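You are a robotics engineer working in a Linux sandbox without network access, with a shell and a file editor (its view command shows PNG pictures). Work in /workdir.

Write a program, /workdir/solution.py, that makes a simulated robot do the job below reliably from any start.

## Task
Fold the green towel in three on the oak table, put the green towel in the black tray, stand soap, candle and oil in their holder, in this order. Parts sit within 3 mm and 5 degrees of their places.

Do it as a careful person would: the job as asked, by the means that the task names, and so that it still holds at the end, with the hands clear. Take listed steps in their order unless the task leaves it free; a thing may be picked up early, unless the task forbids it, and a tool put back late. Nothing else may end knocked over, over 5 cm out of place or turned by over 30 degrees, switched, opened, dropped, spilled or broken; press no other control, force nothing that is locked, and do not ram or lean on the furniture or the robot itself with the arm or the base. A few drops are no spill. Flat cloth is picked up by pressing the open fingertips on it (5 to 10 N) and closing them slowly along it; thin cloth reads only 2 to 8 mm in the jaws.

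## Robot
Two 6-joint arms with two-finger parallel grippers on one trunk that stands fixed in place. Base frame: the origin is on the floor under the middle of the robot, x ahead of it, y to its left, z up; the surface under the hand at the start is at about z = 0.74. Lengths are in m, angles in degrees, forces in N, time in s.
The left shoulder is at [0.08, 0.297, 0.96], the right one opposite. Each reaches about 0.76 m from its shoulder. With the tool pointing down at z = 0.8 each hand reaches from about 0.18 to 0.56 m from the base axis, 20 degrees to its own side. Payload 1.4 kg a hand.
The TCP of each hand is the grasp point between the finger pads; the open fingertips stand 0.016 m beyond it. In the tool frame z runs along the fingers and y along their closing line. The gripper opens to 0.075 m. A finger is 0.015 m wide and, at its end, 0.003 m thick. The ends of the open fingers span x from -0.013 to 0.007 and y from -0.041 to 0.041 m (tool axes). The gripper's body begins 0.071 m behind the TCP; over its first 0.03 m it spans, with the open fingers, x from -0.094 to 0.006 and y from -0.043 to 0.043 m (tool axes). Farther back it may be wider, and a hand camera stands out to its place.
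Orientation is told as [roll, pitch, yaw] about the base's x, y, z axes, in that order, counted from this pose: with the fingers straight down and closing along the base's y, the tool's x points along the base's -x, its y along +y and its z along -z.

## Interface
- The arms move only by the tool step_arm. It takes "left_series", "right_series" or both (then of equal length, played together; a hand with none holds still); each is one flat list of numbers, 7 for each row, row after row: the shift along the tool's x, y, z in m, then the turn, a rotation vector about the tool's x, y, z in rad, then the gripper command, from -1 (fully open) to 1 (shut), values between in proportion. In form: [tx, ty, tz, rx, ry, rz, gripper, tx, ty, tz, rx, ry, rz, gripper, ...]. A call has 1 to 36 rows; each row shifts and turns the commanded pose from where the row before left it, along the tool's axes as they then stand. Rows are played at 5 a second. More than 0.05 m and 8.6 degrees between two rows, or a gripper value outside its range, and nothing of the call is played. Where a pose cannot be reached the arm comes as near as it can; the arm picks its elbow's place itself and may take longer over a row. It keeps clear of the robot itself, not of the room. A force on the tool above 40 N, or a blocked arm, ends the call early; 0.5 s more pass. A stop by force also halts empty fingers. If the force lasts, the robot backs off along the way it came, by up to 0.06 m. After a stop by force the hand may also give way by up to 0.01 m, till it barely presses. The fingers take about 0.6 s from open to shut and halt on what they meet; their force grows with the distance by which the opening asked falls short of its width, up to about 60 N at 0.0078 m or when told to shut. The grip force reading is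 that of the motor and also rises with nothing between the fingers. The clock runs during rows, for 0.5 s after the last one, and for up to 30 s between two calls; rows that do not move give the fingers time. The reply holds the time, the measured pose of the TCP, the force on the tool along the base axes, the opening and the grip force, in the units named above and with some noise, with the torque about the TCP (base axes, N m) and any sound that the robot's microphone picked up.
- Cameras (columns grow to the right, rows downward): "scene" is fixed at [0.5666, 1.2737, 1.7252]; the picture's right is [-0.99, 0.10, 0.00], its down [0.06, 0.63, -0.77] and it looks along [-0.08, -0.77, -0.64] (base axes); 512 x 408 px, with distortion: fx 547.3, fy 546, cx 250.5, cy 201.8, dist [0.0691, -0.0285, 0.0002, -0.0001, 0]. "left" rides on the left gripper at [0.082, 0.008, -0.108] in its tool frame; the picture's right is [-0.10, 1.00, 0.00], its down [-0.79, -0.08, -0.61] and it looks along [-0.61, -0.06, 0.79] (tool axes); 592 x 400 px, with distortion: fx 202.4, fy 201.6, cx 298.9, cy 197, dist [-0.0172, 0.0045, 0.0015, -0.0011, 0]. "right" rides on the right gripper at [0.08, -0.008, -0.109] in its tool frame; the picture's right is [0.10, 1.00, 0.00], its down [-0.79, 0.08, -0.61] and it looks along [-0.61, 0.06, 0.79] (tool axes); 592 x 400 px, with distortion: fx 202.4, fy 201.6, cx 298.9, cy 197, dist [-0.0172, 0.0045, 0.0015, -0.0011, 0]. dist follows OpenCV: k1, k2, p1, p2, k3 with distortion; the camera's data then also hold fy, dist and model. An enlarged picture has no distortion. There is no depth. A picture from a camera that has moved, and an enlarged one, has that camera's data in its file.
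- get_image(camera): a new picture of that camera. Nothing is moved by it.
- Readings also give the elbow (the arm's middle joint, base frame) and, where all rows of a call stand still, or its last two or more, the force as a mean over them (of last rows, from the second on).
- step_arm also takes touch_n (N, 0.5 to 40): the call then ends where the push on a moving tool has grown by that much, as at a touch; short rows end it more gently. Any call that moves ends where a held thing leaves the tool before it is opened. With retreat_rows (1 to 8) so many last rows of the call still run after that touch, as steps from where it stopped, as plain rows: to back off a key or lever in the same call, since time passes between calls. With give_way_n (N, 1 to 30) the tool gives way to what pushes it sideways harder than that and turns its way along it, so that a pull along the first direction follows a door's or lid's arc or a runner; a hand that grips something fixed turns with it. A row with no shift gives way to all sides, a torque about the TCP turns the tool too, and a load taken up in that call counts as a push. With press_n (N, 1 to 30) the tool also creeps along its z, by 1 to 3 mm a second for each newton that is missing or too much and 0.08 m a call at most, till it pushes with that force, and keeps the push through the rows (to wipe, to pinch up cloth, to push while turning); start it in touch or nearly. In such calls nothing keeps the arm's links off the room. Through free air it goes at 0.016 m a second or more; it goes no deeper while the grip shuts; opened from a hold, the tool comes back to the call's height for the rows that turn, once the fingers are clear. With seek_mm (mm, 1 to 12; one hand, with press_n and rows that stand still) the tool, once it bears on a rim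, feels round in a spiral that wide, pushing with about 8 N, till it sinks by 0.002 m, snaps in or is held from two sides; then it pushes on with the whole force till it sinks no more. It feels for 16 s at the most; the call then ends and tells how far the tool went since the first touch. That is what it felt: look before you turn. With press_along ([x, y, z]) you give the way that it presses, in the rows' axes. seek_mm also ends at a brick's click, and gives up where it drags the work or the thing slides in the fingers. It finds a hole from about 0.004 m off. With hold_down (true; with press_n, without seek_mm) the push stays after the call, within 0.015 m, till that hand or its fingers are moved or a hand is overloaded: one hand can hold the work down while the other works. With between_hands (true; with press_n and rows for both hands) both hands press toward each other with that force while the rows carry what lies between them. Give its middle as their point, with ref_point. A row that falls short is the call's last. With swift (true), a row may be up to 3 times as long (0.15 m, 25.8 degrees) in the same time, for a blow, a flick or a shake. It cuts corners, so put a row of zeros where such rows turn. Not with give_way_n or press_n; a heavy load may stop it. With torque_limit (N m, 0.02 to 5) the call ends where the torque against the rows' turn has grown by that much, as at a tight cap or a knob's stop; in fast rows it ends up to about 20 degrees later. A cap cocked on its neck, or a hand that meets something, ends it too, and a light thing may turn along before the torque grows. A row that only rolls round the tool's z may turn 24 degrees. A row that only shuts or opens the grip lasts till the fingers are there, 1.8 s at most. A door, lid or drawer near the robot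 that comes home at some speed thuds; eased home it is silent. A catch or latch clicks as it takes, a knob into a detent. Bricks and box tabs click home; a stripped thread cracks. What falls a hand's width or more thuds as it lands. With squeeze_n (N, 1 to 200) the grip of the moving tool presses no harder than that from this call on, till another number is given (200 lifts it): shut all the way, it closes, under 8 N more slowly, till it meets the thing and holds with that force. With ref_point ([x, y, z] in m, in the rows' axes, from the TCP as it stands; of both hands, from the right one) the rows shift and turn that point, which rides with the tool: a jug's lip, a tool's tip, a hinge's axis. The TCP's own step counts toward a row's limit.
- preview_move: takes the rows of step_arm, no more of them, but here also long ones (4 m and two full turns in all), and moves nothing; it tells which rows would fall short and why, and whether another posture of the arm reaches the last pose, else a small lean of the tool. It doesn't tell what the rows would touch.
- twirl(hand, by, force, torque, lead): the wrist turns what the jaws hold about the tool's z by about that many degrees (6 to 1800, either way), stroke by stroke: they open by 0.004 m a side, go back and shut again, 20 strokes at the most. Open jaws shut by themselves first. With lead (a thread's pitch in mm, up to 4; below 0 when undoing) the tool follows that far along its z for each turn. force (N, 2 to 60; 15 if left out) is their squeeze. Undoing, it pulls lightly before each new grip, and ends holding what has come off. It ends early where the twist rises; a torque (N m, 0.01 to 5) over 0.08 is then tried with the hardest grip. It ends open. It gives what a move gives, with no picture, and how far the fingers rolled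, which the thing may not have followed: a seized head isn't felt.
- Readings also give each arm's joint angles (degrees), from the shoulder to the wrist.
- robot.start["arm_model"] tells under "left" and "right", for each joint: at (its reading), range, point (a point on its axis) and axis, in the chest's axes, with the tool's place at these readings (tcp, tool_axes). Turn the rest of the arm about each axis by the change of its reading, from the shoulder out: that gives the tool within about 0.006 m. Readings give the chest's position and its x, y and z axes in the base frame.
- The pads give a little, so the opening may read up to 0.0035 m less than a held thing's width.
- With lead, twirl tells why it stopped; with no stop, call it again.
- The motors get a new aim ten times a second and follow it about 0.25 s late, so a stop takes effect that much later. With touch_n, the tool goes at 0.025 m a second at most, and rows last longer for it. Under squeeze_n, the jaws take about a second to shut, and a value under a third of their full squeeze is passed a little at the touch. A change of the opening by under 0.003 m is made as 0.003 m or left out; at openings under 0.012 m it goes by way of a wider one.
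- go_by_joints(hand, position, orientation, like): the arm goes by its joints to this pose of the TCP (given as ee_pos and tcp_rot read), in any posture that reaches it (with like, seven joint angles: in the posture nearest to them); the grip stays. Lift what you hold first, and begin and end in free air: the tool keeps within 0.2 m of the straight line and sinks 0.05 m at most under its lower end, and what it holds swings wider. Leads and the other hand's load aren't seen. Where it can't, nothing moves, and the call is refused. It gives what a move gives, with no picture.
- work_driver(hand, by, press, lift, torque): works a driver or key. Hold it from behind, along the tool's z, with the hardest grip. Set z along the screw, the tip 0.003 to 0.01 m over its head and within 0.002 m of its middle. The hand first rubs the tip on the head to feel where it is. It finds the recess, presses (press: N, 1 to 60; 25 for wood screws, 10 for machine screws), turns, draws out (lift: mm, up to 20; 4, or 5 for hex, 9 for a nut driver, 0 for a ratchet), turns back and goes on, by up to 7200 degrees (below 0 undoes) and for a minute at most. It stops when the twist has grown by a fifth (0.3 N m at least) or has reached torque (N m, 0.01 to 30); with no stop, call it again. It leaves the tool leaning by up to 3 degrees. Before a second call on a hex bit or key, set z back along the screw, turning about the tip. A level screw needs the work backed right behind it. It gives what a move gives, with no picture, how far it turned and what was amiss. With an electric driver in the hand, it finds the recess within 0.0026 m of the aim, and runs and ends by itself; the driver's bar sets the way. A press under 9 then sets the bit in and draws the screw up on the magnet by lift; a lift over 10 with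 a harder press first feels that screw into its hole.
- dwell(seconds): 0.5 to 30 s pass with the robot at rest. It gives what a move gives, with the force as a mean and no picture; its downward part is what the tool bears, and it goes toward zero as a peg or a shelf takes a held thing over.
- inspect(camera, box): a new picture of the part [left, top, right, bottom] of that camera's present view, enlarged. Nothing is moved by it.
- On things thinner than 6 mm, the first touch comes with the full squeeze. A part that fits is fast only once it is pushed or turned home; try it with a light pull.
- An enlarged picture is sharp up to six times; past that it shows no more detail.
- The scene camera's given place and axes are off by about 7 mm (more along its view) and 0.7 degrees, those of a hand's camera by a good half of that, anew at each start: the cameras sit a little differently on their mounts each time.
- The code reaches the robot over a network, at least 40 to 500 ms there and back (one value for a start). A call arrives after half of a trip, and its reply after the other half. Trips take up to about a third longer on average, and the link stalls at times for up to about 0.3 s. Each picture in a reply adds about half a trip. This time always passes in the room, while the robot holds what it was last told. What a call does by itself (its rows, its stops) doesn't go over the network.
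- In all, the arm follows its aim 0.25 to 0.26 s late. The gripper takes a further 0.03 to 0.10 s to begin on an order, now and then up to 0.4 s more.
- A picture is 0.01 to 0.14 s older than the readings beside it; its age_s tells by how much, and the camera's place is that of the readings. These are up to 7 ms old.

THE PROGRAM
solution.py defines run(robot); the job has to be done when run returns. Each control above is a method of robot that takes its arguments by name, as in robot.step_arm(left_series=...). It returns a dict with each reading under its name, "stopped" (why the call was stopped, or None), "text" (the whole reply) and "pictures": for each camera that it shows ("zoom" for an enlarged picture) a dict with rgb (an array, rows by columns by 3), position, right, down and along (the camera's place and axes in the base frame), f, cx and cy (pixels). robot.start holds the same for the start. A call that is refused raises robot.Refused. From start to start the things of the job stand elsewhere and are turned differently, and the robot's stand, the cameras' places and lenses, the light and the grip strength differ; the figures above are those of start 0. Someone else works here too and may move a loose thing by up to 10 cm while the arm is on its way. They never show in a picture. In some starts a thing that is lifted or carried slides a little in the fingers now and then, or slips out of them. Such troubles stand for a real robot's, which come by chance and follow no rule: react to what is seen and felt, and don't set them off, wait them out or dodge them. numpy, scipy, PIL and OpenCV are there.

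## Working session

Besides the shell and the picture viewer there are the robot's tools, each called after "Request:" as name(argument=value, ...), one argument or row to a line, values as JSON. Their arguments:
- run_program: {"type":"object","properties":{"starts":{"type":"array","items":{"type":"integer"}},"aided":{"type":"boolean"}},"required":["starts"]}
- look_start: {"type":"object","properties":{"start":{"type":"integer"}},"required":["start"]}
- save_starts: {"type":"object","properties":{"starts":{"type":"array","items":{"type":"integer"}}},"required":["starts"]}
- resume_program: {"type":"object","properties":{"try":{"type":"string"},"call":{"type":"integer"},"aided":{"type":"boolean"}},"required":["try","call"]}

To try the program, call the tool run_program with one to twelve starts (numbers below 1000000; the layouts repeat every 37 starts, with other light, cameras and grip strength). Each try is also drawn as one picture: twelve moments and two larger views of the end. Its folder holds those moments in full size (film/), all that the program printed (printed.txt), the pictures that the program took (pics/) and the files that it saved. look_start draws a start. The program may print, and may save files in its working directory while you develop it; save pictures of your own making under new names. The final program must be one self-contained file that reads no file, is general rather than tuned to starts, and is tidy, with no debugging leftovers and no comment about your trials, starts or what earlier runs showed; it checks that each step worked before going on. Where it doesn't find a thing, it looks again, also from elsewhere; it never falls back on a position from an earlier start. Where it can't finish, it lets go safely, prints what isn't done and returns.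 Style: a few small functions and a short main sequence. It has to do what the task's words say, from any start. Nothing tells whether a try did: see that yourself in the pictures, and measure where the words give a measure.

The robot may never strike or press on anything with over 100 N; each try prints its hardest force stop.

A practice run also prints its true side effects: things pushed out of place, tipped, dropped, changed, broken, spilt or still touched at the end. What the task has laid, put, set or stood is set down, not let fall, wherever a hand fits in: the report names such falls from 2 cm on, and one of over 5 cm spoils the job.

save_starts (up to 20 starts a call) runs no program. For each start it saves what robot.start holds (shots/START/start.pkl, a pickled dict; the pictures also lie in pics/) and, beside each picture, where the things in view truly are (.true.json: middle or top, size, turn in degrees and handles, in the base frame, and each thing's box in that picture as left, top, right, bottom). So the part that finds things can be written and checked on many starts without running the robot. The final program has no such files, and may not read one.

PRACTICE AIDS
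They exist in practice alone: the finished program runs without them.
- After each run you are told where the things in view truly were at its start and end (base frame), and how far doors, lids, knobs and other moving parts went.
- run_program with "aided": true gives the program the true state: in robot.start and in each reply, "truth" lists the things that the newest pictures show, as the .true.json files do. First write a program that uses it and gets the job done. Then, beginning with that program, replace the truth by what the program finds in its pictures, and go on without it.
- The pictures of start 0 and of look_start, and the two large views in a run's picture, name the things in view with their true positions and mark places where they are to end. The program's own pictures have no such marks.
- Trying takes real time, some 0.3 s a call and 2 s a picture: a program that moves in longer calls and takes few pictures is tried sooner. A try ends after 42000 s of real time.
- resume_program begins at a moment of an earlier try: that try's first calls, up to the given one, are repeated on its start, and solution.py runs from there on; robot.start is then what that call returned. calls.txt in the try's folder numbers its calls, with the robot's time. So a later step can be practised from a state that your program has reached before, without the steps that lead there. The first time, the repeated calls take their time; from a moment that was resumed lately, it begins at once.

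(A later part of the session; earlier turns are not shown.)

View /workdir/tmp/a.png

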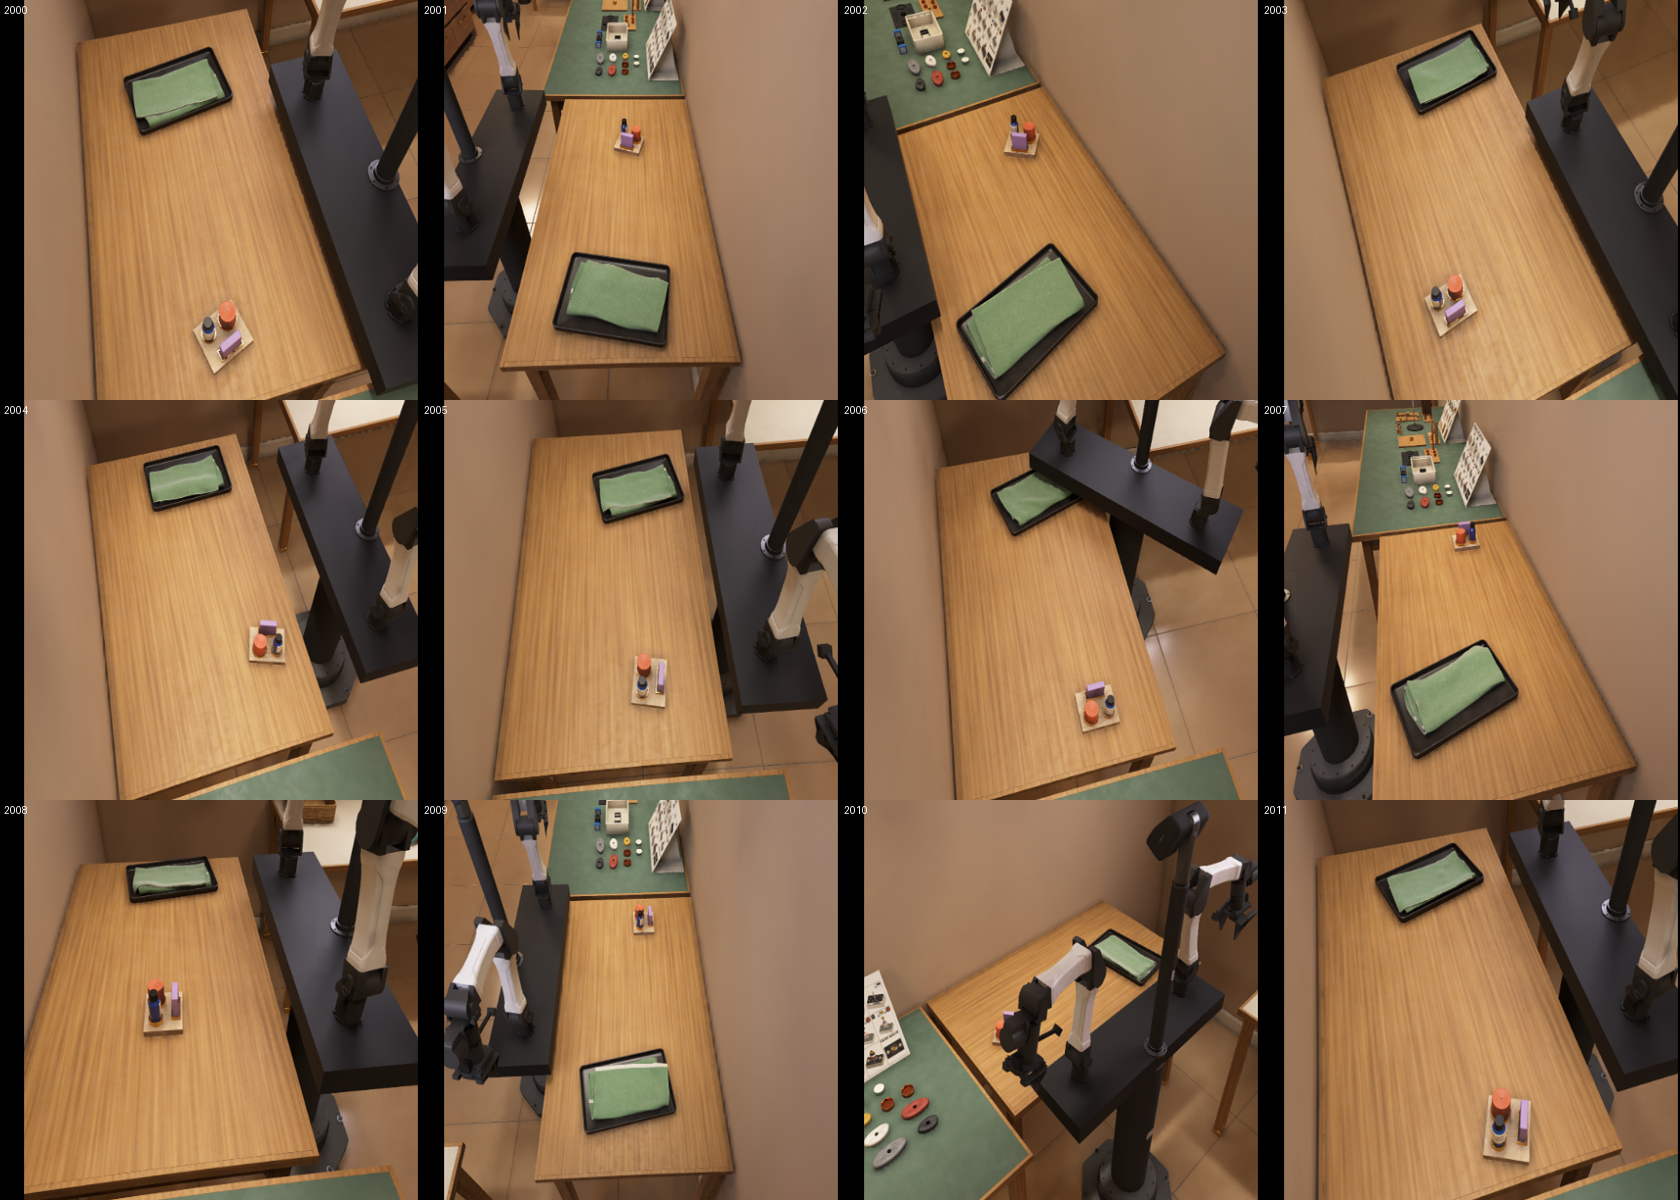

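```bash
cd /workdir; sed -n 1000,1440p solution.py
```

```text
    toward = arm.bearing(point)
    for back, aside, lower in sorted(product(np.arange(-0.1, 0.4, 0.03), np.arange(0, 0.2, 0.03), (0, 0.04, 0.08, 0.12)), key=norm):
        place = at(point, TABLE + height - lower) - back * heading(toward) + [0, aside * arm.side, 0]
        T = looking_at(at(point, TABLE), place, toward)
        if arm.allows(T) and all(arm.allows(U, -20, 0.035) for U in arm.arc(T)[-5:]):
            travel({arm: T}, rest=1)
            return arm.look()
    raise Failed(f"the {arm.name} hand finds no place to look from")


def surroundings(thing, border):
    return (thing.points[:, None] + ring(border, 0, count=8)).reshape(-1, 3)


def hidden_by_robot(cell, view):
    """The pixels of a view that the robot itself may take up."""
    image = view.hidden.astype(np.uint8)
    for part in TRUNK if view.source is cell.scene else ():
        image |= view.cover(part)
    for arm in cell.arms:
        balls = arm.balls(arm.T)[:10 if arm is view.source else None]
        for ball in balls[apply(inverse(view.T), balls[:, :3])[:, 2] > 0.1]:
            middle = np.clip(view.pixels(ball[:3]), -1e4, 1e4).astype(int).tolist()
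            cv2.circle(image, middle, int(ball[3] * view.scale(ball[:3])), 1, -1)
    return image > 0


def hidden_by_items(cell, thing, view, border):
    """The pixels of a view in which items may stand before a thing."""
    hidden, eye = np.zeros_like(view.hidden), view.T[:3, 3]
    for item in cell.items:
        before = thing is cell.holder or norm(item.middle - eye) < norm(thing.middle - eye)
        if before and apply(inverse(view.T), item.middle)[2] > 0:
            hidden |= view.cover(item.points, border * view.scale(item.middle))
    return hidden


def close_view(cell, camera, thing, border=0.03):
    """An enlarged view of a thing, without the parts that the arms or other items hide."""
    view = camera.zoom(camera.look(), surroundings(thing, border))
    view.hidden = hidden_by_robot(cell, view) | hidden_by_items(cell, thing, view, 0.003)
    return view


def spot(cell, thing, view):
    return {"tray": spot_tray, "holder": spot_holder}.get(thing.name, spot_item)(thing, view, cell.table)


def scene_views(cell, view):
    """The scene camera's view and enlarged parts of it that cover the table, each with the whole view."""
    yield view, view
    for y, x in product((0.4, 0.05, -0.35), (-0.17, 0.17)):
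        yield cell.scene.zoom(view, apply(cell.table.T, rectangle((0.42, 0.46), 0.03, (x, y)))), view


def nearest_arm(cell, point):
    return min(cell.arms, key=lambda arm: norm(point - arm.shoulder))


def hand_views(cell, first):
    """Views of the whole table from the hands' cameras, beginning at a point."""
    points = apply(cell.table.T, list(product((-0.24, -0.06, 0.12), (0.35, 0.0, -0.35), [0.0])))
    for point in [first] + sorted(points, key=lambda point: norm(point - first)):
        arm = nearest_arm(cell, point)
        park(arm.other)
        yield (look_down(arm, point),) * 2


def find(cell, thing, overview, roughly):
    """Look for a thing with the scene camera, then with the hands' cameras; returns a close view that it matches well enough."""
    before, large = thing.T, thing is cell.tray
    for part, whole in chain(scene_views(cell, overview), hand_views(cell, (cell.table if before is None else thing).middle)):
        part.hidden = hidden_by_robot(cell, part)
        if spot(cell, thing, part):
            close = whole.source.zoom(whole, surroundings(thing, 0.04))
            close.hidden = hidden_by_robot(cell, close)
            share = sharpen(thing, close)
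            shown = sample(~close.hidden, close.pixels(thing.skin)).mean()
            if (roughly or share >= LEAST_MATCH[thing.name]) and shown > (0.45 if large else 0.8):
                park(*cell.arms)
                return close
        thing.T = before
    raise Failed(f"the {thing.name} is not to be seen")


def survey(cell, things, roughly=False):
    """Find some things, with the arms out of the way; returns a view of each."""
    park(*cell.arms)
    overview = cell.scene.look()
    return {thing: find(cell, thing, overview, roughly) for thing in things}


def survey_all(cell):
    """Find the table and all things on it; returns a view of each."""
    park(*cell.arms)
    view = cell.scene.look()
    view.hidden = hidden_by_robot(cell, view)
    cell.table.T = best_rectangle(view, cell.table, view.mask("wood") * 0.5, rad(np.arange(-60, 61, 2)), 0.012)[1]
    refine(cell.table, [view], (0.03, 0.015, 0.008))
    cell.left.wall = cell.right.wall = cell.table.T @ pose([TABLE_SIZE[0] / 2, 0, 0])
    return {cell.table: view, **survey(cell, [cell.tray, cell.holder] + cell.items)}


def tour(cell, arm):
    """Views of the things from many poses of one hand."""
    views = []
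    for T in tour_poses(arm, cell.things):
        travel({arm: T}, rest=1)
        views.append(arm.look())
    park(arm)
    return views


def get_bearings(cell, again):
    """Find all things, and calibrate the arms and cameras on them while none of them moves."""
    for camera in (*cell.arms, cell.scene) if again else ():
        camera.errors, cell.holder.T = 0 * camera.errors, None
    misfit = calibrate(survey_all(cell), [tour(cell, arm) for arm in cell.arms], cell.things)
    places = {thing: thing.middle for thing in [cell.tray, cell.holder] + cell.items[:2]}
    survey_all(cell)
    if misfit > 1 or any(norm(thing.middle - place) > 0.012 for thing, place in places.items()):
        raise Failed("the cameras' views do not agree")


# ---------------------------------------------------------------- seeing cloth

WIDTH, PANEL = 0.296, 0.165
GRAIN = 0.002
Tip = namedtuple("Tip", "point inward bluntness bulk")


def disc(radius):
    line = np.arange(-int(radius), int(radius) + 1)
    return (np.hypot(*np.meshgrid(line, line)) <= radius).astype(np.uint8)


def edge_frame(left, right):
    """The upright pose midway between two points whose y points to the left one."""
    return upright((left + right) / 2, azimuth(left - right) - np.pi / 2)


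class Plan:
    """The towel seen from above: the part of the table that some view shows covered by it, and none shows bare."""

    def __init__(self, cell, views, middle, half, height=0.004):
        self.grid = plan_grid(pose(at(middle, TABLE + height)), half, GRAIN)
        green, cream, self.wood, black = np.zeros((4, *self.grid.shape[:2]), bool)
        for view in views:
            pixels = view.pixels(self.grid)
            shown = view.shows(pixels, 1)
            items = [view.cover(cell.things[name].points, 0.004 * view.scale(cell.things[name].middle)) for name in ITEMS]
            clear = shown & (sample(hidden_by_robot(cell, view) | np.any(items, 0), pixels) < 0.5)
            for seen, colour, where in ((green, "towel", shown), (cream, "hem", clear), (self.wood, "bare", clear), (black, "black", clear)):
                seen |= where & (sample(view.mask(colour) & ((colour == "towel") | ~view.mask("towel")), pixels) > 0.5)
        bare = self.wood | black & (outside(cell.tray.T, TRAY_SIZE, self.grid) < 0.01)
        self.unseen = ~(green | cream | bare)
        green &= outside(cell.table.T, TABLE_SIZE, self.grid) < 0.005
        cream &= (outside(cell.holder.T, HOLDER_SIZE, self.grid) > 0.005) & (cv2.dilate(green.astype(np.uint8), disc(11)) > 0)
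        cloth = cv2.morphologyEx(((green | cream) & ~bare).astype(np.uint8), cv2.MORPH_CLOSE, disc(2))
        loops = cv2.findContours(cv2.morphologyEx(cloth, cv2.MORPH_OPEN, disc(1)), cv2.RETR_EXTERNAL, cv2.CHAIN_APPROX_NONE)[0]
        self.loop = max(loops, key=cv2.contourArea)[:, 0] if loops else np.zeros((1, 2), np.int32)
        self.mask = cv2.fillPoly(0 * cloth, [self.loop], 1) > 0
        self.cream = cream & self.mask
        self.area = self.mask.sum() * GRAIN ** 2
        self.outline = self.grid[tuple(self.loop.T[::-1])]

    def cell_of(self, point):
        return (np.asarray(point) - self.grid[0, 0])[..., :2] / GRAIN

    def along_outline(self, image, kernel):
        return cv2.filter2D(image.astype(np.float32), -1, kernel)[tuple(self.loop.T[::-1])]

    @cached_property
    def tips(self):
        """The points of the outline that stick out, the sharpest first."""
        small, large = (disc(radius / GRAIN) / disc(radius / GRAIN).sum() for radius in (0.03, 0.08))
        offsets = np.meshgrid(*[np.arange(len(small)) - len(small) // 2] * 2)
        share, dx, dy = (self.along_outline(self.mask | self.unseen, small * weight) for weight in (1, *offsets))
        bulk, tips = self.along_outline(self.mask, large), []
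        for i in np.argsort(share):
            if share[i] < 0.42 and all(norm(self.outline[i] - tip.point) > 0.04 for tip in tips):
                tips.append(Tip(self.outline[i], unit([dx[i], dy[i], 0]), float(share[i]), float(bulk[i])))
        return tips

    def corner_near(self, point, inward, within):
        """The tip that best fits a place and a direction into the cloth; None if there is none."""
        tips = [tip for tip in self.tips if norm((tip.point - point)[:2]) < within and tip.inward @ unit(inward) > 0.4]
        return min(tips, key=lambda tip: norm((tip.point - point)[:2]) / within + 4 * tip.bluntness, default=None)

    def edge_near(self, place):
        """The pose (x into the cloth) and length of the longest straight piece of outline about where a pose is."""
        knots = cv2.approxPolyDP(self.loop, 1.5, True)[:, 0]
        knots = [int(np.argmin(np.abs(self.loop - knot).sum(1))) for knot in knots]
        choices = [(0.0, place, 0.0)]
        for i, j in permutations(knots, 2):
            piece = np.roll(self.outline, -i, 0)[:(j - i) % len(self.outline) + 1][::-1]
            length, half = norm(piece[0] - piece[-1]), len(piece) // 2
            if 0.05 < length < WIDTH + 0.03:
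                frame = edge_frame(piece[:half].mean(0), piece[half:].mean(0))
                bend = np.ptp(piece @ frame[:3, 0])
                if frame[:3, 0] @ place[:3, 0] > 0.85 and bend < 0.025:
                    choices.append((length - 2 * bend - max(norm((frame - place)[:2, 3]) - 0.06, 0), frame, length))
        return max(choices, key=lambda entry: entry[0])[1:]

    def stripe_near(self, place):
        """The pose of the towel's middle stripe, if it lies straight along the y of a pose and near it; else None."""
        points = apply(inverse(place), self.grid[self.cream])
        points = points[(np.abs(points[:, :2]) < [0.09, 0.12]).all(1)]
        line = [0, np.median(points[:, 0]) if len(points) else 0]
        for within in (0.035, 0.02, 0.012):
            u, v = points[np.abs(points[:, 0] - np.polyval(line, points[:, 1])) < within, :2].T
            if len(u) < 100 or np.ptp(v) < 0.16:
                return None
            line = np.polyfit(v, u, 1)
        return place @ upright([line[1], 0, 0.004], -np.arctan(line[0]))

    def chord(self, point, way):
        """The ends of the stretch of cloth along a line through a point, first the one that lies along way."""
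        line = point + np.outer(np.arange(0.25, -0.25, -GRAIN), way)
        cloth, unseen = (sample(image, self.cell_of(line)) > 0.499 for image in (self.mask, self.unseen))
        labels = ndimage.label(cloth | unseen)[0]
        own = cloth & (labels == labels[len(line) // 2])
        return line[own][[0, -1]] if own.any() else np.array([point, point])

    @cached_property
    def box(self):
        """Pose and size of the smallest rectangle round the towel, its long side along x."""
        middle, size, angle = cv2.minAreaRect(self.outline[:, :2].astype(np.float32))
        return upright(at(middle, TABLE), rad(angle + 90 * (size[0] < size[1]))), np.array([max(size), min(size)])


def plan_round(cell, middle, hand_views, height=0.004):
    overview = cell.scene.zoom(cell.scene.look(), at(middle, TABLE) + ring(0.3, 0))
    return Plan(cell, [overview] + hand_views, middle, 0.3, height)


def find_towel(cell):
    """Search the table for the towel, and look at it from two sides."""
    park(*cell.arms)
    for view, _ in chain([(cell.scene.look(),) * 2], hand_views(cell, cell.table.middle)):
        plan = Plan(cell, [view], cell.table.T[:3, 3], 0.7)
        if plan.area > 0.005:
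            middle = plan.box[0][:3, 3]
            park(*cell.arms)
            return plan_round(cell, middle, [look_down(cell.right if middle[1] < 0.2 else cell.left, middle)])
    raise Failed("the towel is not to be seen")


def stand_by(cell, arms, distance=0.06):
    """Take hands to their sides of the lane, from where they look down on it."""
    yaw, goals = azimuth(cell.lane[:3, 0]), {}
    for arm in arms:
        point = apply(cell.lane, [distance, 0.17 * arm.side, 0.16])
        twist = np.clip(yaw - arm.side * np.pi / 2 - arm.bearing(point), -1.8, 1.8)
        goals[arm] = arm.leaning(point, arm.bearing(point) + twist)
    travel(goals, rest=1)


def look_over(cell, distance):
    """Look at the lane from both sides, so far along it."""
    stand_by(cell, cell.arms, min(max(distance, 0.02), 0.16))
    return plan_round(cell, apply(cell.lane, [distance, 0, 0]), [arm.look() for arm in cell.arms])


# ---------------------------------------------------------------- handling cloth

def yaw_of(T):
    """How far a tool is turned about its own axis, counted as if it pointed straight down."""
    axis = np.cross(T[:3, 2], -UP)
    return azimuth(-turn(unit(axis) * np.arccos(np.clip(-T[2, 2], -1, 1))) @ T[:3, 0])


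def tipped_apart(poses):
    """The poses of both hands, tipped away from each other about their fingertips till the arms are clear."""
    def tipped(arm, T, rotation):
        U = pose(apply(T, TIP * UP), turn(arm.side * rotation) @ T[:3, :3]) @ pose(-TIP * UP)
        return U if arm.reaches(U, 3) else T

    best = poses
    for angle, axis in product(rad(range(0, 45, 3)), rad((180, 135, 90))):
        best = max(best, {arm: tipped(arm, T, angle * heading(axis)) for arm, T in poses.items()}, key=gap_between)
        if gap_between(best) > 2 * ELBOW_ROOM:
            break
    return best


def stations_along(arm, route, yaw):
    """Poses that lead the fingertips through some points while the hand turns to a yaw and leans as it must."""
    route = [arm.tip] + list(route)
    points = np.vstack([np.linspace(a, b, 7)[1:] for a, b in zip(route, route[1:])])
    start = wrap(yaw_of(arm.T) - arm.bearing(arm.tip))
    end = start if yaw is None else wrap(yaw - arm.bearing(points[-1]))
    twists = np.clip(np.interp(np.arange(len(points)), [-1, min(11, len(points) - 1)], [start, end]), -1.85, 1.85)
    poses = [arm.leaning(point, arm.bearing(point) + twist) for point, twist in zip(points, twists)]
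    if any(T is None for T in poses):
        raise Failed(f"the {arm.name} hand cannot reach along its way")
    return poses


def carry(routes, yaws=None, step=0.035, rest=0):
    """Lead the fingertips of one hand, or of both in step, through lists of points."""
    paths = {arm: stations_along(arm, route, (yaws or {}).get(arm)) for arm, route in routes.items()}
    if len(paths) == 2:
        pairs = [tipped_apart(dict(zip(paths, poses))) for poses in zip(*paths.values())]
        paths = {arm: [pair[arm] for pair in pairs] for arm in paths}
    move(paths, step=step, rest=rest)


def near_rim(cell, point):
    """Whether a pinch at a point might catch the rim of the tray or the holder under the cloth."""
    return any(abs(outside(thing.T, thing.size, point)) < 0.032 for thing in (cell.tray, cell.holder))


def pinch_pose(cell, arm, point, yaw, leeway, like=None):
    """A pose with both fingertips level on a point, turned about as asked or like another pose; None if there is none."""
    if near_rim(cell, point):
        return None
    obstacles, choices = cell.obstacles(), []
    for twist, flip, tilt in product(range(-leeway, leeway + 1, 15), (0, np.pi), range(-32, 41, 4)):
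        T = pose(point, tool(yaw + flip + rad(twist), rad(tilt))) @ pose([0.003 - np.clip(tilt, -8, 8) / 1200, 0, -TIP])
        effort = 2 * abs(joints_for(arm.shoulder, T)[0][5]) if like is None else 40 * norm(turn_between(T, like))
        choices.append((abs(tilt) + abs(twist) / 2 + effort, T))
    return next((T for _, T in sorted(choices, key=lambda entry: entry[0]) if arm.allows(T, 6)
                 and arm.allows(shifted(T, 0.04 * UP), 3) and clearance(T, 0.056, obstacles) > 0.008), None)


def holds_cloth(arm):
    return arm.opening == 0 and arm.width > 0.0006


def pinch(poses, opening, force=7):
    """Press the open fingertips on the cloth and close them slowly along it; returns whether cloth comes up."""
    for arm in poses:
        arm.opening = opening
    move({arm: [shifted(T, 0.025 * UP), shifted(T, 0.007 * UP)] for arm, T in poses.items()}, step=0.015, rest=1)
    if press(poses, force, [opening] * 5 + list(np.linspace(opening, 0, 10)[1:]) + [0, 0]):
        press(poses, force, [*np.arange(min(arm.width for arm in poses), 0, -0.005), 0, 0])
    play({arm: [(shifted(arm.read, rise * UP), 0) for rise in (0, 0.008, 0.016, 0.02, 0.02)] for arm in poses})
    return all(arm.width > 0.0017 for arm in poses)


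def let_go(*arms, opening=0.055):
    set_jaws(arms, opening, 7)
    move({arm: [T, arm.eased(arm.raised(T, CLEAR))] for arm in arms for T in [shifted(arm.T, 0.02 * UP)]})


def tip_pose(cell, arm, tip, twist, leeway, inset=0.036, like=None):
    point = tip.point + inset * (1 + 0.27 * abs(twist)) * heading(azimuth(tip.inward) - twist / 5)
    return pinch_pose(cell, arm, point, azimuth(tip.inward) + twist, leeway, like)


def pinch_tip(cell, arm, tip, twist, leeway, within=0.04):
    """Look closely at a tip of the towel, and pinch up a ridge turned by about twist from its middle line; returns by how much."""
    def aim(inset, like):
        poses = (tip_pose(cell, arm, tip, twist, leeway + more, inset, like) for more in (0, 15, 30, 45))
        return next((T for T in poses if T is not None), like)

    T = aim(0.036, None)
    if T is None:
        raise Failed("a corner of the towel is out of reach")
    for attempt, (inset, opening) in enumerate(((0.034, 0.046), (0.039, 0.051), (0.045, 0.056))):
        arm.opening, above = opening, arm.raised(T, TABLE + 0.095)
        move({arm: [above] if attempt else way_to(arm, above)}, rest=1)
        plan = Plan(cell, [arm.look()], tip.point, within + 0.06)
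        tip = plan.corner_near(tip.point, tip.inward, within) or tip
        T = aim(inset, T)
        caught = pinch({arm: T}, opening)
        if caught:
            return yaw_of(T) - azimuth(tip.inward)
        set_jaws([arm], opening)
        within += 0.025
    raise Failed("the towel cannot be pinched")


def stretch(cell, most):
    """Draw the hands apart till the cloth holds them back, then ease the pull; returns the span between them."""
    def part(by):
        move({arm: [shifted(arm.T, arm.side * by / 2 * way)] for arm in cell.arms}, rest=1)
        return norm(cell.left.tip - cell.right.tip)

    way, span, lag = unit(cell.left.tip - cell.right.tip), norm(cell.left.tip - cell.right.tip), 0
    while lag < 0.028 and span < most:
        before, span = span, part(0.02)
        lag += before + 0.02 - span
    part(-max(lag, 0.001))
    if not all(holds_cloth(arm) for arm in cell.arms):
        raise Failed("the towel slipped out of the fingers")
    return span


# ---------------------------------------------------------------- opening the towel

DRAW_OUT = [[0.3, 0, 0.2], [0.43, 0, 0.22]]
ACROSS = [[0.22, -0.1, 0.52], [0.21, -0.09, 0.46], [0.02, 0.1, 0.04]]
LOWER = [[0, 0, 0.58], [0, 0, 0.53], [0.28, 0, 0.26]]
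FLAPS = [[-0.21, 0, 0.34], [-0.26, 0, 0.27], [-0.16, 0, 0.19], [-0.06, 0, 0.09], [0, 0, 0.035]]


def best_tip(cell, arm, tips, flaw):
    """The tip with the least flaw among those that a hand can pinch."""
    for tip in sorted(tips, key=flaw):
        if tip_pose(cell, arm, tip, 0, 90) is not None:
            return tip
    raise Failed("no corner of the towel is within reach")


def slide(cell, start, goal):
    """Press two fingertips on the towel and push it across the table."""
    arm = nearest_arm(cell, start)
    near = arm.nearer(start, 0.64)
    path = [arm.leaning(at(point + near, TABLE + 0.04), arm.bearing(start)) for point in np.linspace(start, goal, 6)]
    if any(T is None for T in path):
        raise Failed("the towel is out of reach")
    park(arm.other)
    arm.opening = 0.05
    travel({arm: path[0]}, rest=1)
    press([arm], 5, [0.05] * 8)
    sunk = (arm.tip[2] - TABLE - 0.04) * UP
    play(rows_along({arm: [shifted(T, sunk) for T in path]}, 0.012, 1), press_n=5)
    move({arm: [arm.raised(arm.T, CLEAR)]})


def heap_place(cell):
    place = apply(cell.lane, [0.06, np.clip(0.06 - cell.lane[1, 3], -0.04, 0.09), 0])
    return place - np.clip(norm((place - cell.left.shoulder)[:2]) - 0.46, 0, 0.09) * heading(cell.left.bearing(place))


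def put_down(cell):
    """Lay what still hangs from the hands down across the lane, and open both."""
    holders = [arm for arm in cell.arms if holds_cloth(arm)]
    try:
        if len(holders) == 2:
            let_go(cell.left)
        if holders and holders[-1].tip[2] > TABLE + 0.07:
            arm = holders[-1]
            set_jaws([arm.other], WIDEST)
            park(arm.other)
            carry({arm: [at(arm.tip, TABLE + 0.35), *(point + arm.nearer(point, 0.58) for point in apply(cell.lane, ACROSS))]})
    finally:
        set_jaws(cell.arms, WIDEST)
```

```bash
cd /workdir; sed -n 1440,1860p solution.py
```

```text
def take_from_tray(cell, points):
    arm = cell.right
    T = next((T for point in points[::10][:60] for T in [pinch_pose(cell, arm, point + 0.02 * UP, arm.bearing(point), 90)] if T is not None), None)
    if T is None:
        raise Failed("the towel is out of reach")
    travel({arm: arm.raised(T, CLEAR)})
    pinch({arm: T}, 0.055)
    move({arm: [arm.raised(arm.T, CLEAR)]})
    put_down(cell)


def fetch_heap(cell):
    """Bring the towel to where both hands reach it well; returns its plan."""
    goal, plan = heap_place(cell), find_towel(cell)
    for _ in range(3):
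        points = plan.grid[::3, ::3][plan.mask[::3, ::3]]
        points = points[np.argsort(np.linalg.norm(points - points.mean(0), axis=1))]
        free = points[outside(cell.tray.T, TRAY_SIZE, points) > 0.045]
        if len(free) < len(points) / 4:
            take_from_tray(cell, points)
        elif norm(points[0] - goal) > max(0.045, 1.3 * plan.area):
            slide(cell, free[0], goal)
        else:
            break
        plan = find_towel(cell)
    return plan


def draw_out(cell):
    """Draw the heap out by a tip at its far right, and pinch the far corner that trails behind; returns the hands' twists to the cloth."""
    (left, right), plan = cell.arms, fetch_heap(cell)
    tip = best_tip(cell, right, plan.tips, lambda tip: tip.bulk + 0.2 * tip.bluntness + tip.point @ [-1.2, 1.2, 0])
    end = at(plan.outline[np.argmax(np.linalg.norm(plan.outline - tip.point, axis=1) + 0.3 * plan.outline[:, 1])], TABLE)
    twist = pinch_tip(cell, right, tip, 0, 90, 0.09)
    away = upright(end, np.clip(azimuth(tip.point - end), -rad(100), -rad(65)))
    carry({right: [right.tip + 0.06 * UP, *apply(away, DRAW_OUT)]}, {right: azimuth(-away[:3, 0]) + twist}, step=0.025)
    plan = plan_round(cell, apply(away, [0.12, 0, 0]), [look_down(left, apply(away, [0.1, 0.04, 0]), 0.25)])
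    tip = best_tip(cell, left, plan.tips, lambda tip: tip.point @ away[:3, :2] @ [1, -1.4] + 0.2 * tip.bluntness)
    return {left: pinch_tip(cell, left, tip, -rad(45), 15) - rad(45), right: twist}


def take_lowest(cell, twist):
    """Hang the towel from the left hand, lower it, and pinch the corner that comes down first; returns the right hand's twist to it."""
    left, right = cell.arms
    place = apply(cell.lane, [0.1, -0.08, 0])
    place += left.nearer(place, 0.56)
    away = upright(place, azimuth(cell.lane[:3, 0]) + rad(85))
    park(right)
    carry({left: [at(left.tip, TABLE + 0.35), apply(away, LOWER[0])]}, {left: azimuth(-away[:3, 0]) + twist}, rest=10)
    carry({left: apply(away, LOWER[1:])}, {left: yaw_of(left.T)}, step=0.025)
    plan = Plan(cell, [look_down(right, apply(away, [-0.05, 0, 0]), 0.25)], place, 0.25)
    tip = best_tip(cell, right, plan.tips, lambda tip: tip.point @ away[:3, 0] + 0.2 * tip.bluntness)
    return pinch_tip(cell, right, tip, 0, 90)


def lay_flap(cell, twists):
    """Stretch the towel between the hands and lay it down trailing toward the robot; returns the pose of its left end."""
    def both(points):
        return {cell.left: points, cell.right: points - span * end[:3, 1] + 0.03 * UP}

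    end = upright(apply(cell.lane, [0.25, np.clip(0.07 - cell.lane[1, 3], -0.07, 0.05), 0]), azimuth(cell.lane[:3, 0]) / 2 + rad(14))
    end = shifted(end, cell.left.nearer(end[:3, 3], 0.64))
    end = shifted(end, -max(apply(inverse(cell.right.wall) @ end, [0, -0.42, 0])[0] + 0.1, 0) * cell.right.wall[:3, 0])
    way, span = apply(end, FLAPS), norm(cell.left.tip - cell.right.tip) - 0.01
    yaws = {arm: azimuth(-arm.side * end[:3, 1]) + twist for arm, twist in twists.items()}
    carry({arm: [arm.tip + 0.1 * UP, *route] for arm, route in both(way[:1]).items()}, yaws, rest=2)
    span = stretch(cell, 0.52) - 0.02
    carry(both(way), yaws, step=0.025)
    return end


def flap_tip(cell, end):
    """The corner at the other end of the short edge that the left hand holds."""
    places, views = [end @ upright(0, swing) @ pose([-0.24, -0.03, 0]) for swing in (0, rad(30))], []
    for shift in ([0, 0, 0], [-0.02, 0.08, 0]):
        views.append(look_down(cell.right, apply(places[0], shift), 0.22))
        plan = plan_round(cell, apply(places[0], [0.1, -0.1, 0]), views)
        tips = [plan.corner_near(T[:3, 3], T[:3, 0] - 0.6 * T[:3, 1], within) for T, within in zip(places, (0.14, 0.1))]
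        tips = [tip for tip in tips if tip and norm(tip.point - cell.left.tip) > 0.17]
        if tips:
            return tips[0]
        views.append(cell.left.look())
    raise Failed("no second corner of the towel lies open")


def pinch_flap(cell, end):
    left, right = cell.arms
    let_go(right)
    tip = flap_tip(cell, end)
    if tip_pose(cell, right, tip, rad(45), 15, 0.05) is None:
        carry({left: [left.tip + [-0.01, 0.03, 0]]}, {left: yaw_of(left.T) - rad(45)})
    pinch_tip(cell, right, tip, rad(45), 15)


def take_short_edge(cell):
    """Open the crumpled towel till the hands hold both ends of a short edge; the left one keeps its corner meanwhile."""
    twists = draw_out(cell)
    for again in (False, True):
        try:
            if again:
                let_go(cell.right)
                twists[cell.right] = take_lowest(cell, twists[cell.left])
            return pinch_flap(cell, lay_flap(cell, twists))
        except Failed:
            if again or not holds_cloth(cell.left):
                raise




# ---------------------------------------------------------------- where to fold

def patch(lane, near, far, right=-WIDTH / 2, left=WIDTH / 2):
    """Pose and size of a rectangle in a lane."""
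    return lane @ pose([(near + far) / 2, (left + right) / 2, 0]), (far - near, left - right)


def side_lean(arm, frame):
    """How far a hand leans to its own side when both hold an edge: the more, the farther it has to reach across."""
    return rad(np.interp(arm.side * apply(inverse(frame), arm.shoulder)[1], (0.34, 0.54), (8, 32)))


def intrusion(cell, lane, points):
    """How far points lie within the room that the towel and the hands need; below zero outside of it."""
    return -outside(*patch(lane, -0.15, 0.34, -0.5, WIDTH / 2 + 0.09 + 0.15 * side_lean(cell.left, lane)), points)


def lane_cost(cell, lane):
    """How poorly a lane suits: for want of room or reach, or for the items that stand in it."""
    place, size = patch(lane, -0.04, 0.28)
    corners = apply(place, rectangle(size))
    rim = -outside(cell.table.T, TABLE_SIZE, corners).max()
    if rim < 0.02 or corners[:, 0].min() < 0.255:
        return np.inf
    room = [outside(place, size, thing.skin).min() for thing in (cell.tray, cell.holder)]
    reach = max(norm((apply(lane, [0.15, arm.side * 0.125, 0]) - arm.shoulder)[:2]) for arm in cell.arms)
    items, yaw = sum(intrusion(cell, lane, item.middle) > 0 for item in cell.items), azimuth(lane[:3, 0])
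    wants = [0.06 - rim, 0.29 - corners[:, 0].min(), 0.04 - room[0], 0.06 - room[1], reach - 0.48, reach - 0.57]
    return (np.maximum(wants, 0) / 0.02) ** 2 @ [1.5, 0.7, 2, 1.5, 0.2, 3] + 0.5 * items + 4 * abs(yaw) + 12 * yaw ** 2


def choose_lane(cell):
    """Where to fold: the middle of the near side of the folded towel, with x pointing away from the robot."""
    lanes = [upright([x, y, TABLE], rad(yaw)) for x, y, yaw in product(
        np.arange(0.28, 0.46, 0.01), np.arange(-0.33, 0.25, 0.01), range(-25, 26, 5))]
    return min(lanes, key=lambda lane: lane_cost(cell, lane))


# ---------------------------------------------------------------- folding

PEG_OPENING, PEG_INSET, TRAY_LEAN = 0.046, 0.025, 52

# Ways of the fingertips, as pairs of distance along the lane or the tray, and height.
UP_OPEN = [(0.1, 0.32), (0.16, 0.5)]
HELD_END_OPEN = [(0.21, 0.465), (0.25, 0.41), (0.32, 0.33), (0.24, 0.22), (0.07, 0.06), (0.025, 0.03), (0.005, 0.018)]
FREE_END_OPEN = [(0.0, 0.5), (-0.01, 0.475), (0.05, 0.4), (0.26, 0.18), (0.27, 0.05)]
UP_DOUBLED = [(0.11, 0.12), (0.05, 0.25), (0.01, 0.36)]
FIRST_LAYER = [(0.01, 0.335), (0.09, 0.297), (0.14, 0.26), (0.23, 0.19)]
UPPER_LAYERS = [(0.2, 0.155), (0.15, 0.145), (0.095, 0.125), (0.05, 0.083), (0.027, 0.045), (0.022, 0.024)]
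UP_FOLDED = [(0.03, 0.12), (0.1, 0.23), (0.13, 0.31)]
INTO_TRAY = [(0.18, 0.3), (0.18, 0.255), (0.11, 0.225), (0.02, 0.155), (-0.072, 0.075), (-0.107, 0.03)]


def lead(holds, base, way, step=0.025, rest=0, lean=0):
    """Carry what the hands hold along the x axis of a pose; they pitch about the held edge, to lean or as the reach asks."""
    def pitched(frame, pitch):
        return {arm: frame @ pose(0, turn([0, -rad(pitch), 0])) @ hold for arm, hold in holds.items()}

    def station(frame, wanted):
        choices = (pitched(frame, pitch) for pitch in sorted(range(0, 100, 3), key=lambda pitch: abs(pitch - wanted)))
        return max(choices, key=lambda poses: min(8 if arm.reaches(T) else min(arm.slack(T), 7) for arm, T in poses.items()))

    now = np.mean([arm.T @ inverse(hold) for arm, hold in holds.items()], axis=0)
    frames = [upright(now[:3, 3], azimuth(now[:3, 1]) - np.pi / 2)] + [base @ pose([u, 0, h]) for u, h in way]
    frames = [blend(a, b, share) for a, b in zip(frames, frames[1:])
              for share in np.linspace(0, 1, 2 + int(norm((a - b)[:3, 3]) / 0.02))[1:]]
    stations = [station(frame, wanted) for frame, wanted in zip(frames, np.linspace(0, lean, len(frames)))]
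    move({arm: [poses[arm] for poses in stations] for arm in holds}, step=step, rest=rest)
    if not all(holds_cloth(arm) for arm in holds):
        raise Failed("the towel slipped out of the fingers")


def peg_poses(cell, points, turned=()):
    """Poses that close both hands across the line between two points, leaning apart till the arms are clear."""
    frame, obstacles = edge_frame(*points), cell.obstacles()
    for more in rad(range(0, 33, 4)):
        poses = {}
        for twist, (arm, point) in product((0, 10, -10, 20, -20, 30, -30, -40), zip(cell.arms, points)):
            inward = azimuth(frame[:3, 0]) - arm.side * rad(90 - twist)
            axes = tool(inward + np.pi * (arm in turned), min(side_lean(arm, frame) + more, rad(36)), inward)
            T = pose(point, axes) @ pose([-0.004, 0, -TIP])
            if arm not in poses and arm.reaches(T, 4 + 4 * (arm in turned)) and clearance(T, 0.056, obstacles) > 0.005:
                poses[arm] = T
        if len(poses) == 2 and gap_between(poses) > ELBOW_ROOM + 0.005:
            return poses
    raise Failed("the towel's edge is out of reach")


def holds_of(poses):
    """The poses of both hands in the frame of the line between their fingertips."""
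    bar = edge_frame(*(apply(poses[arm], TIP * UP) for arm in sorted(poses, key=lambda arm: -arm.side)))
    return {arm: inverse(bar) @ T for arm, T in poses.items()}


def widened(holds, by):
    return {arm: shifted(hold, [0, arm.side * by / 2, 0]) for arm, hold in holds.items()}


def peg(cell, points):
    """Pinch up a ridge between two points with both hands; returns their holds, or None if one comes up empty."""
    if any(near_rim(cell, point) for point in points):
        raise Failed("the towel's edge lies on a rim")
    poses = peg_poses(cell, points)
    for arm in cell.arms:
        arm.opening = PEG_OPENING
    move({arm: [arm.raised(poses[arm], CLEAR), shifted(poses[arm], 0.04 * UP)] for arm in cell.arms})
    caught = pinch(poses, PEG_OPENING)
    if caught:
        return widened(holds_of(poses), 0.006)
    let_go(*cell.arms)
    return None


def line_up(cell):
    """Bring two held corners side by side over the lane, drawn apart; returns the hands' holds."""
    def ends(distance, height):
        return apply(cell.lane, [[distance, span / 2, height], [distance, -span / 2, height]])

    turned = [arm for arm in cell.arms if heading(yaw_of(arm.T)) @ (arm.other.tip - arm.tip) < 0]
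    span = max(stretch(cell, 0.2), 0.16)
    carry({arm: [arm.tip + 0.07 * UP, end] for arm, end in zip(cell.arms, ends(0.1, 0.16))},
          {arm: azimuth(cell.lane[:3, 0]) + arm.side * rad(90 if arm in turned else -90) for arm in cell.arms}, step=0.03)
    span = stretch(cell, WIDTH - 0.03) - 0.008
    return holds_of(peg_poses(cell, ends(*HELD_END_OPEN[-1]), turned))


def hang_and_lay(cell, way):
    holds = line_up(cell)
    lead(holds, cell.lane, UP_OPEN, 0.035, rest=4)
    lead(holds, cell.lane, way)
    let_go(*cell.arms)


def change_ends(cell):
    """Lay the towel down with its free end toward the robot, and take it by that; returns whether that end lay all open."""
    hang_and_lay(cell, FREE_END_OPEN)
    plan = look_over(cell, 0.06)
    tips = [plan.corner_near(apply(cell.lane, [0, arm.side * WIDTH / 2, 0]), cell.lane[:3, :2] @ [1, -arm.side], 0.19) for arm in cell.arms]
    span = norm(tips[0].point - tips[1].point) if all(tips) else 0
    if not (0.16 < span < WIDTH + 0.03 and peg(cell, [tip.point + 0.038 * tip.inward for tip in tips])):
        raise Failed("the towel's free end does not lie open")
    length = plan.edge_near(edge_frame(tips[0].point, tips[1].point))[1]
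    return min(length, span) > WIDTH - 0.025


def spread_out(cell, again):
    """Hang the towel from a short edge, after a failure from its ends in turn, and lay it along the lane with its near half flat."""
    take_short_edge(cell)
    for _ in range(3 if again else 0):
        if change_ends(cell):
            break
    hang_and_lay(cell, HELD_END_OPEN)


def peg_third(cell):
    """Pinch the towel at both sides, a third of its length from the near end; returns the hands' holds."""
    for _ in range(3):
        plan = look_over(cell, 0.12)
        stripe = plan.stripe_near(cell.lane @ pose([0.22, 0, 0]))
        if stripe is None:
            raise Failed("the towel does not lie open")
        outer, inner = (plan.chord(apply(stripe, [-back, 0, 0]), stripe[:3, 1]) for back in (0.17, 0.099))
        if abs(norm(inner[0] - inner[1]) - WIDTH) > 0.02 or np.abs((outer - inner) @ stripe[:3, 1]).max() > 0.025:
            raise Failed("the towel does not lie flat")
        holds = peg(cell, inner - np.outer([1, -1], stripe[:3, 1]) * PEG_INSET)
        if holds:
            return holds
    raise Failed("the towel cannot be pinched")


def lay_first_layer(cell, holds):
    """Hang the towel up doubled, and lay the lower half of its long part down; returns the pose of its end."""
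    place = cell.lane @ pose([0.045, 0, 0])
    for skew in (0.1, 0.15, 0.2):
        lead(holds, cell.lane, UP_DOUBLED, 0.035, rest=5)
        lead(holds, cell.lane, FIRST_LAYER, rest=1)
        plan = plan_round(cell, place[:3, 3], [arm.look() for arm in cell.arms])
        edge, length = plan.edge_near(place)
        if abs(length - WIDTH) < 0.03 and norm(turn_between(edge, place)) < skew and norm((edge - place)[:3, 3]) < 0.06:
            return upright(at(edge[:3, 3], TABLE), azimuth(edge[:3, 0]))
    raise Failed("the towel's end does not lie down flat")


def is_folded(plan, leeway=0.03):
    size = plan.box[1]
    return np.abs(size - [WIDTH + 0.005, PANEL + 0.003]).max() < leeway and plan.area > (1 - 5 * leeway) * size.prod()


def fold_towel(cell, again):
    """Fold the towel in three, with one end inside and the other below; returns its pose."""
    spread_out(cell, again)
    holds = peg_third(cell)
    lead(holds, lay_first_layer(cell, holds), UPPER_LAYERS, 0.02, lean=30)
    let_go(*cell.arms, opening=0.04)
    plan = look_over(cell, 0.11)
    if not is_folded(plan):
        raise Failed("the towel does not lie folded in three")
    return plan.box[0]


def tray_frame(cell):
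    """The tray's pose with x along it, away from the robot."""
    return cell.tray.T @ upright(0, np.pi * (cell.tray.T[0, 0] < 0))


def pushing_pose(arm, touch, least):
    """A pose with the fingertips level along the y axis of another, leaning outward by at least some degrees; None out of reach."""
    yaw = arm.bearing(touch[:3, 3]) + wrap(azimuth(touch[:3, 0]) - arm.bearing(touch[:3, 3]), np.pi)
    poses = (pose(at(touch[:3, 3], TABLE + 0.011), tool(yaw, tilt)) @ pose(-TIP * UP) for tilt in rad(range(least, 48, 2)))
    return next(filter(arm.reaches, poses), None)


def shove(cell, thing, goal, inside=False):
    """Slide a flat thing to a pose with the open fingertips, set against its side or inside its rim."""
    arm, sign = nearest_arm(cell, thing.middle), 1 if inside else -1
    way = upright(thing.middle, azimuth((goal - thing.T)[:3, 3]))
    rails = (apply(way, [[sign * u, side * WIDEST / 2, 0] for u in np.arange(0, 0.25, 0.002)]) for side in (1, -1))
    touch = edge_frame(*(rail[np.argmax(outside(thing.T, thing.size, rail) > -0.006 * sign)] for rail in rails))
    ends = shifted(touch, -0.022 * way[:3, 0]), goal @ inverse(thing.T) @ touch
    path = [pushing_pose(arm, blend(*ends, share), 40 * bool(thing.load)) for share in np.linspace(0, 1, 8)]
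    path = [T for T in path if T is not None]
    if len(path) < 6 or min(clearance(T, WIDEST, cell.obstacles(thing, *thing.load)) for T in path) < 0.005:
        raise Failed(f"there is no room to push the {thing.name}")
    arm.opening = WIDEST
    travel({arm: shifted(path[0], 0.03 * UP)})
    settle(arm, path[0], 0.002)
    move({arm: path}, step=0.008, rest=2)
    back = shifted(arm.T, -0.012 * way[:3, 0])
    move({arm: [back, shifted(back, 0.04 * UP)]}, step=0.015)
    thing.T = goal


def draw_tray_out(cell):
    """Find the tray; where it stands too near for the hand to reach over it, slide it out along its length."""
    survey(cell, [cell.tray])
    reach = norm((cell.tray.middle - cell.right.shoulder)[:2])
    if reach < 0.27:
        cell.homes.setdefault(cell.tray, cell.tray.T)
        shove(cell, cell.tray, shifted(cell.tray.T, (0.31 - reach) * tray_frame(cell)[:3, 0]), inside=True)
        survey(cell, [cell.tray])


def scoop_pose(cell, end):
    """The pose that gathers all layers at an end of the folded towel, with one finger on the table beside it."""
    spot = end @ pose([0.022, 0, 0.01])
    T = pinch_pose(cell, cell.right, spot[:3, 3], azimuth(spot[:3, 1]), 0)
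    return None if T is None else spot @ pose(0, turn([0, -rad(7), 0])) @ inverse(spot) @ T


def lift_folded(cell, T):
    """Lift the folded towel by the end that suits the wrist; returns the hand's axes, seen from that end."""
    def effort(end):
        grip = scoop_pose(cell, end)
        return np.inf if grip is None else abs(wrap(yaw_of(grip) - azimuth(-end[:3, 0])) + ahead) + np.arccos(-grip[2, 2])

    arm = cell.right
    ahead = azimuth(tray_frame(cell)[:3, 0]) - arm.bearing(cell.tray.middle)
    end = min((T @ upright(0, half) @ pose([-WIDTH / 2, 0, 0]) for half in (0, np.pi)), key=effort)
    grip = scoop_pose(cell, end)
    if grip is None:
        raise Failed("the folded towel is out of reach")
    arm.opening = 0.07
    travel({arm: arm.raised(grip, TABLE + 0.095)}, rest=1)
    plan = Plan(cell, [arm.look()], end[:3, 3], 0.15)
    gap = (plan.chord(apply(end, [0.04, 0, 0]), end[:3, 0])[1] - end[:3, 3]) @ end[:3, 0]
    if abs(gap) > 0.02 or outside(T, (WIDTH, PANEL), plan.outline).max() > 0.045:
        raise Failed("the folded towel is not where it was")
    if not pinch({arm: shifted(grip, gap * end[:3, 0])}, 0.07, 9):
        raise Failed("the folded towel cannot be pinched")
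    carry({arm: [apply(end, [u, 0, h]) for u, h in UP_FOLDED]}, {arm: yaw_of(grip)}, step=0.02)
    return inverse(end @ upright(0, np.pi))[:3, :3] @ grip[:3, :3]


def over_tray(cell, u, h, axes):
    """A pose over the tray's middle line that leans along it with the held edge level, or the most like that within reach."""
    arm, tray = cell.right, tray_frame(cell)
    changes = sorted(product(range(-50, 51, 5), range(-50, 51, 5), range(0, 11)), key=lambda change: norm(np.multiply(change, [1, 2.5, 15])))
    for tilt, swing, short in changes:
        T = tray @ upright([u - short / 100, 0, h], rad(swing)) @ pose(0, turn([0, -rad(TRAY_LEAN + tilt), 0]) @ axes) @ pose(-TIP * UP)
        if arm.reaches(T, 5) and clearance(T, 0.04, cell.tray.skin) > 0.008 and lowest_point(T) > TABLE - 0.005:
            return T
    raise Failed("the tray is out of reach")


def tray_has_moved(cell):
    """Look whether the tray still stands where it stood; if not, find it anew."""
    before, view = cell.tray.T, cell.scene.look()
    close = cell.scene.zoom(view, surroundings(cell.tray, 0.12))
    close.hidden = hidden_by_robot(cell, close) | close.mask("towel")
    share = sharpen(cell.tray, close)
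    if share < 0.5 and spot(cell, cell.tray, close):
        share = sharpen(cell.tray, close)
    if share < 0.5 or norm((cell.tray.T - before)[:3, 3]) < 0.012:
        cell.tray.T = before
    return cell.tray.T is not before


def lay_in_tray(cell, axes):
    """Let the hanging towel trail in over the tray's far rim, and set it down along the tray with its open side up."""
    arm = cell.right
    for _ in range(3):
        path = [over_tray(cell, u, h, axes) for u, h in INTO_TRAY]
        move({arm: [arm.raised(T, TABLE + 0.27) for T in arm.arc(path[0])[:-1]] + path[:1]}, step=0.025, rest=2)
        if not tray_has_moved(cell):
            break
    move({arm: path[1:]}, step=0.02)
    let_go(arm, opening=0.045)
```

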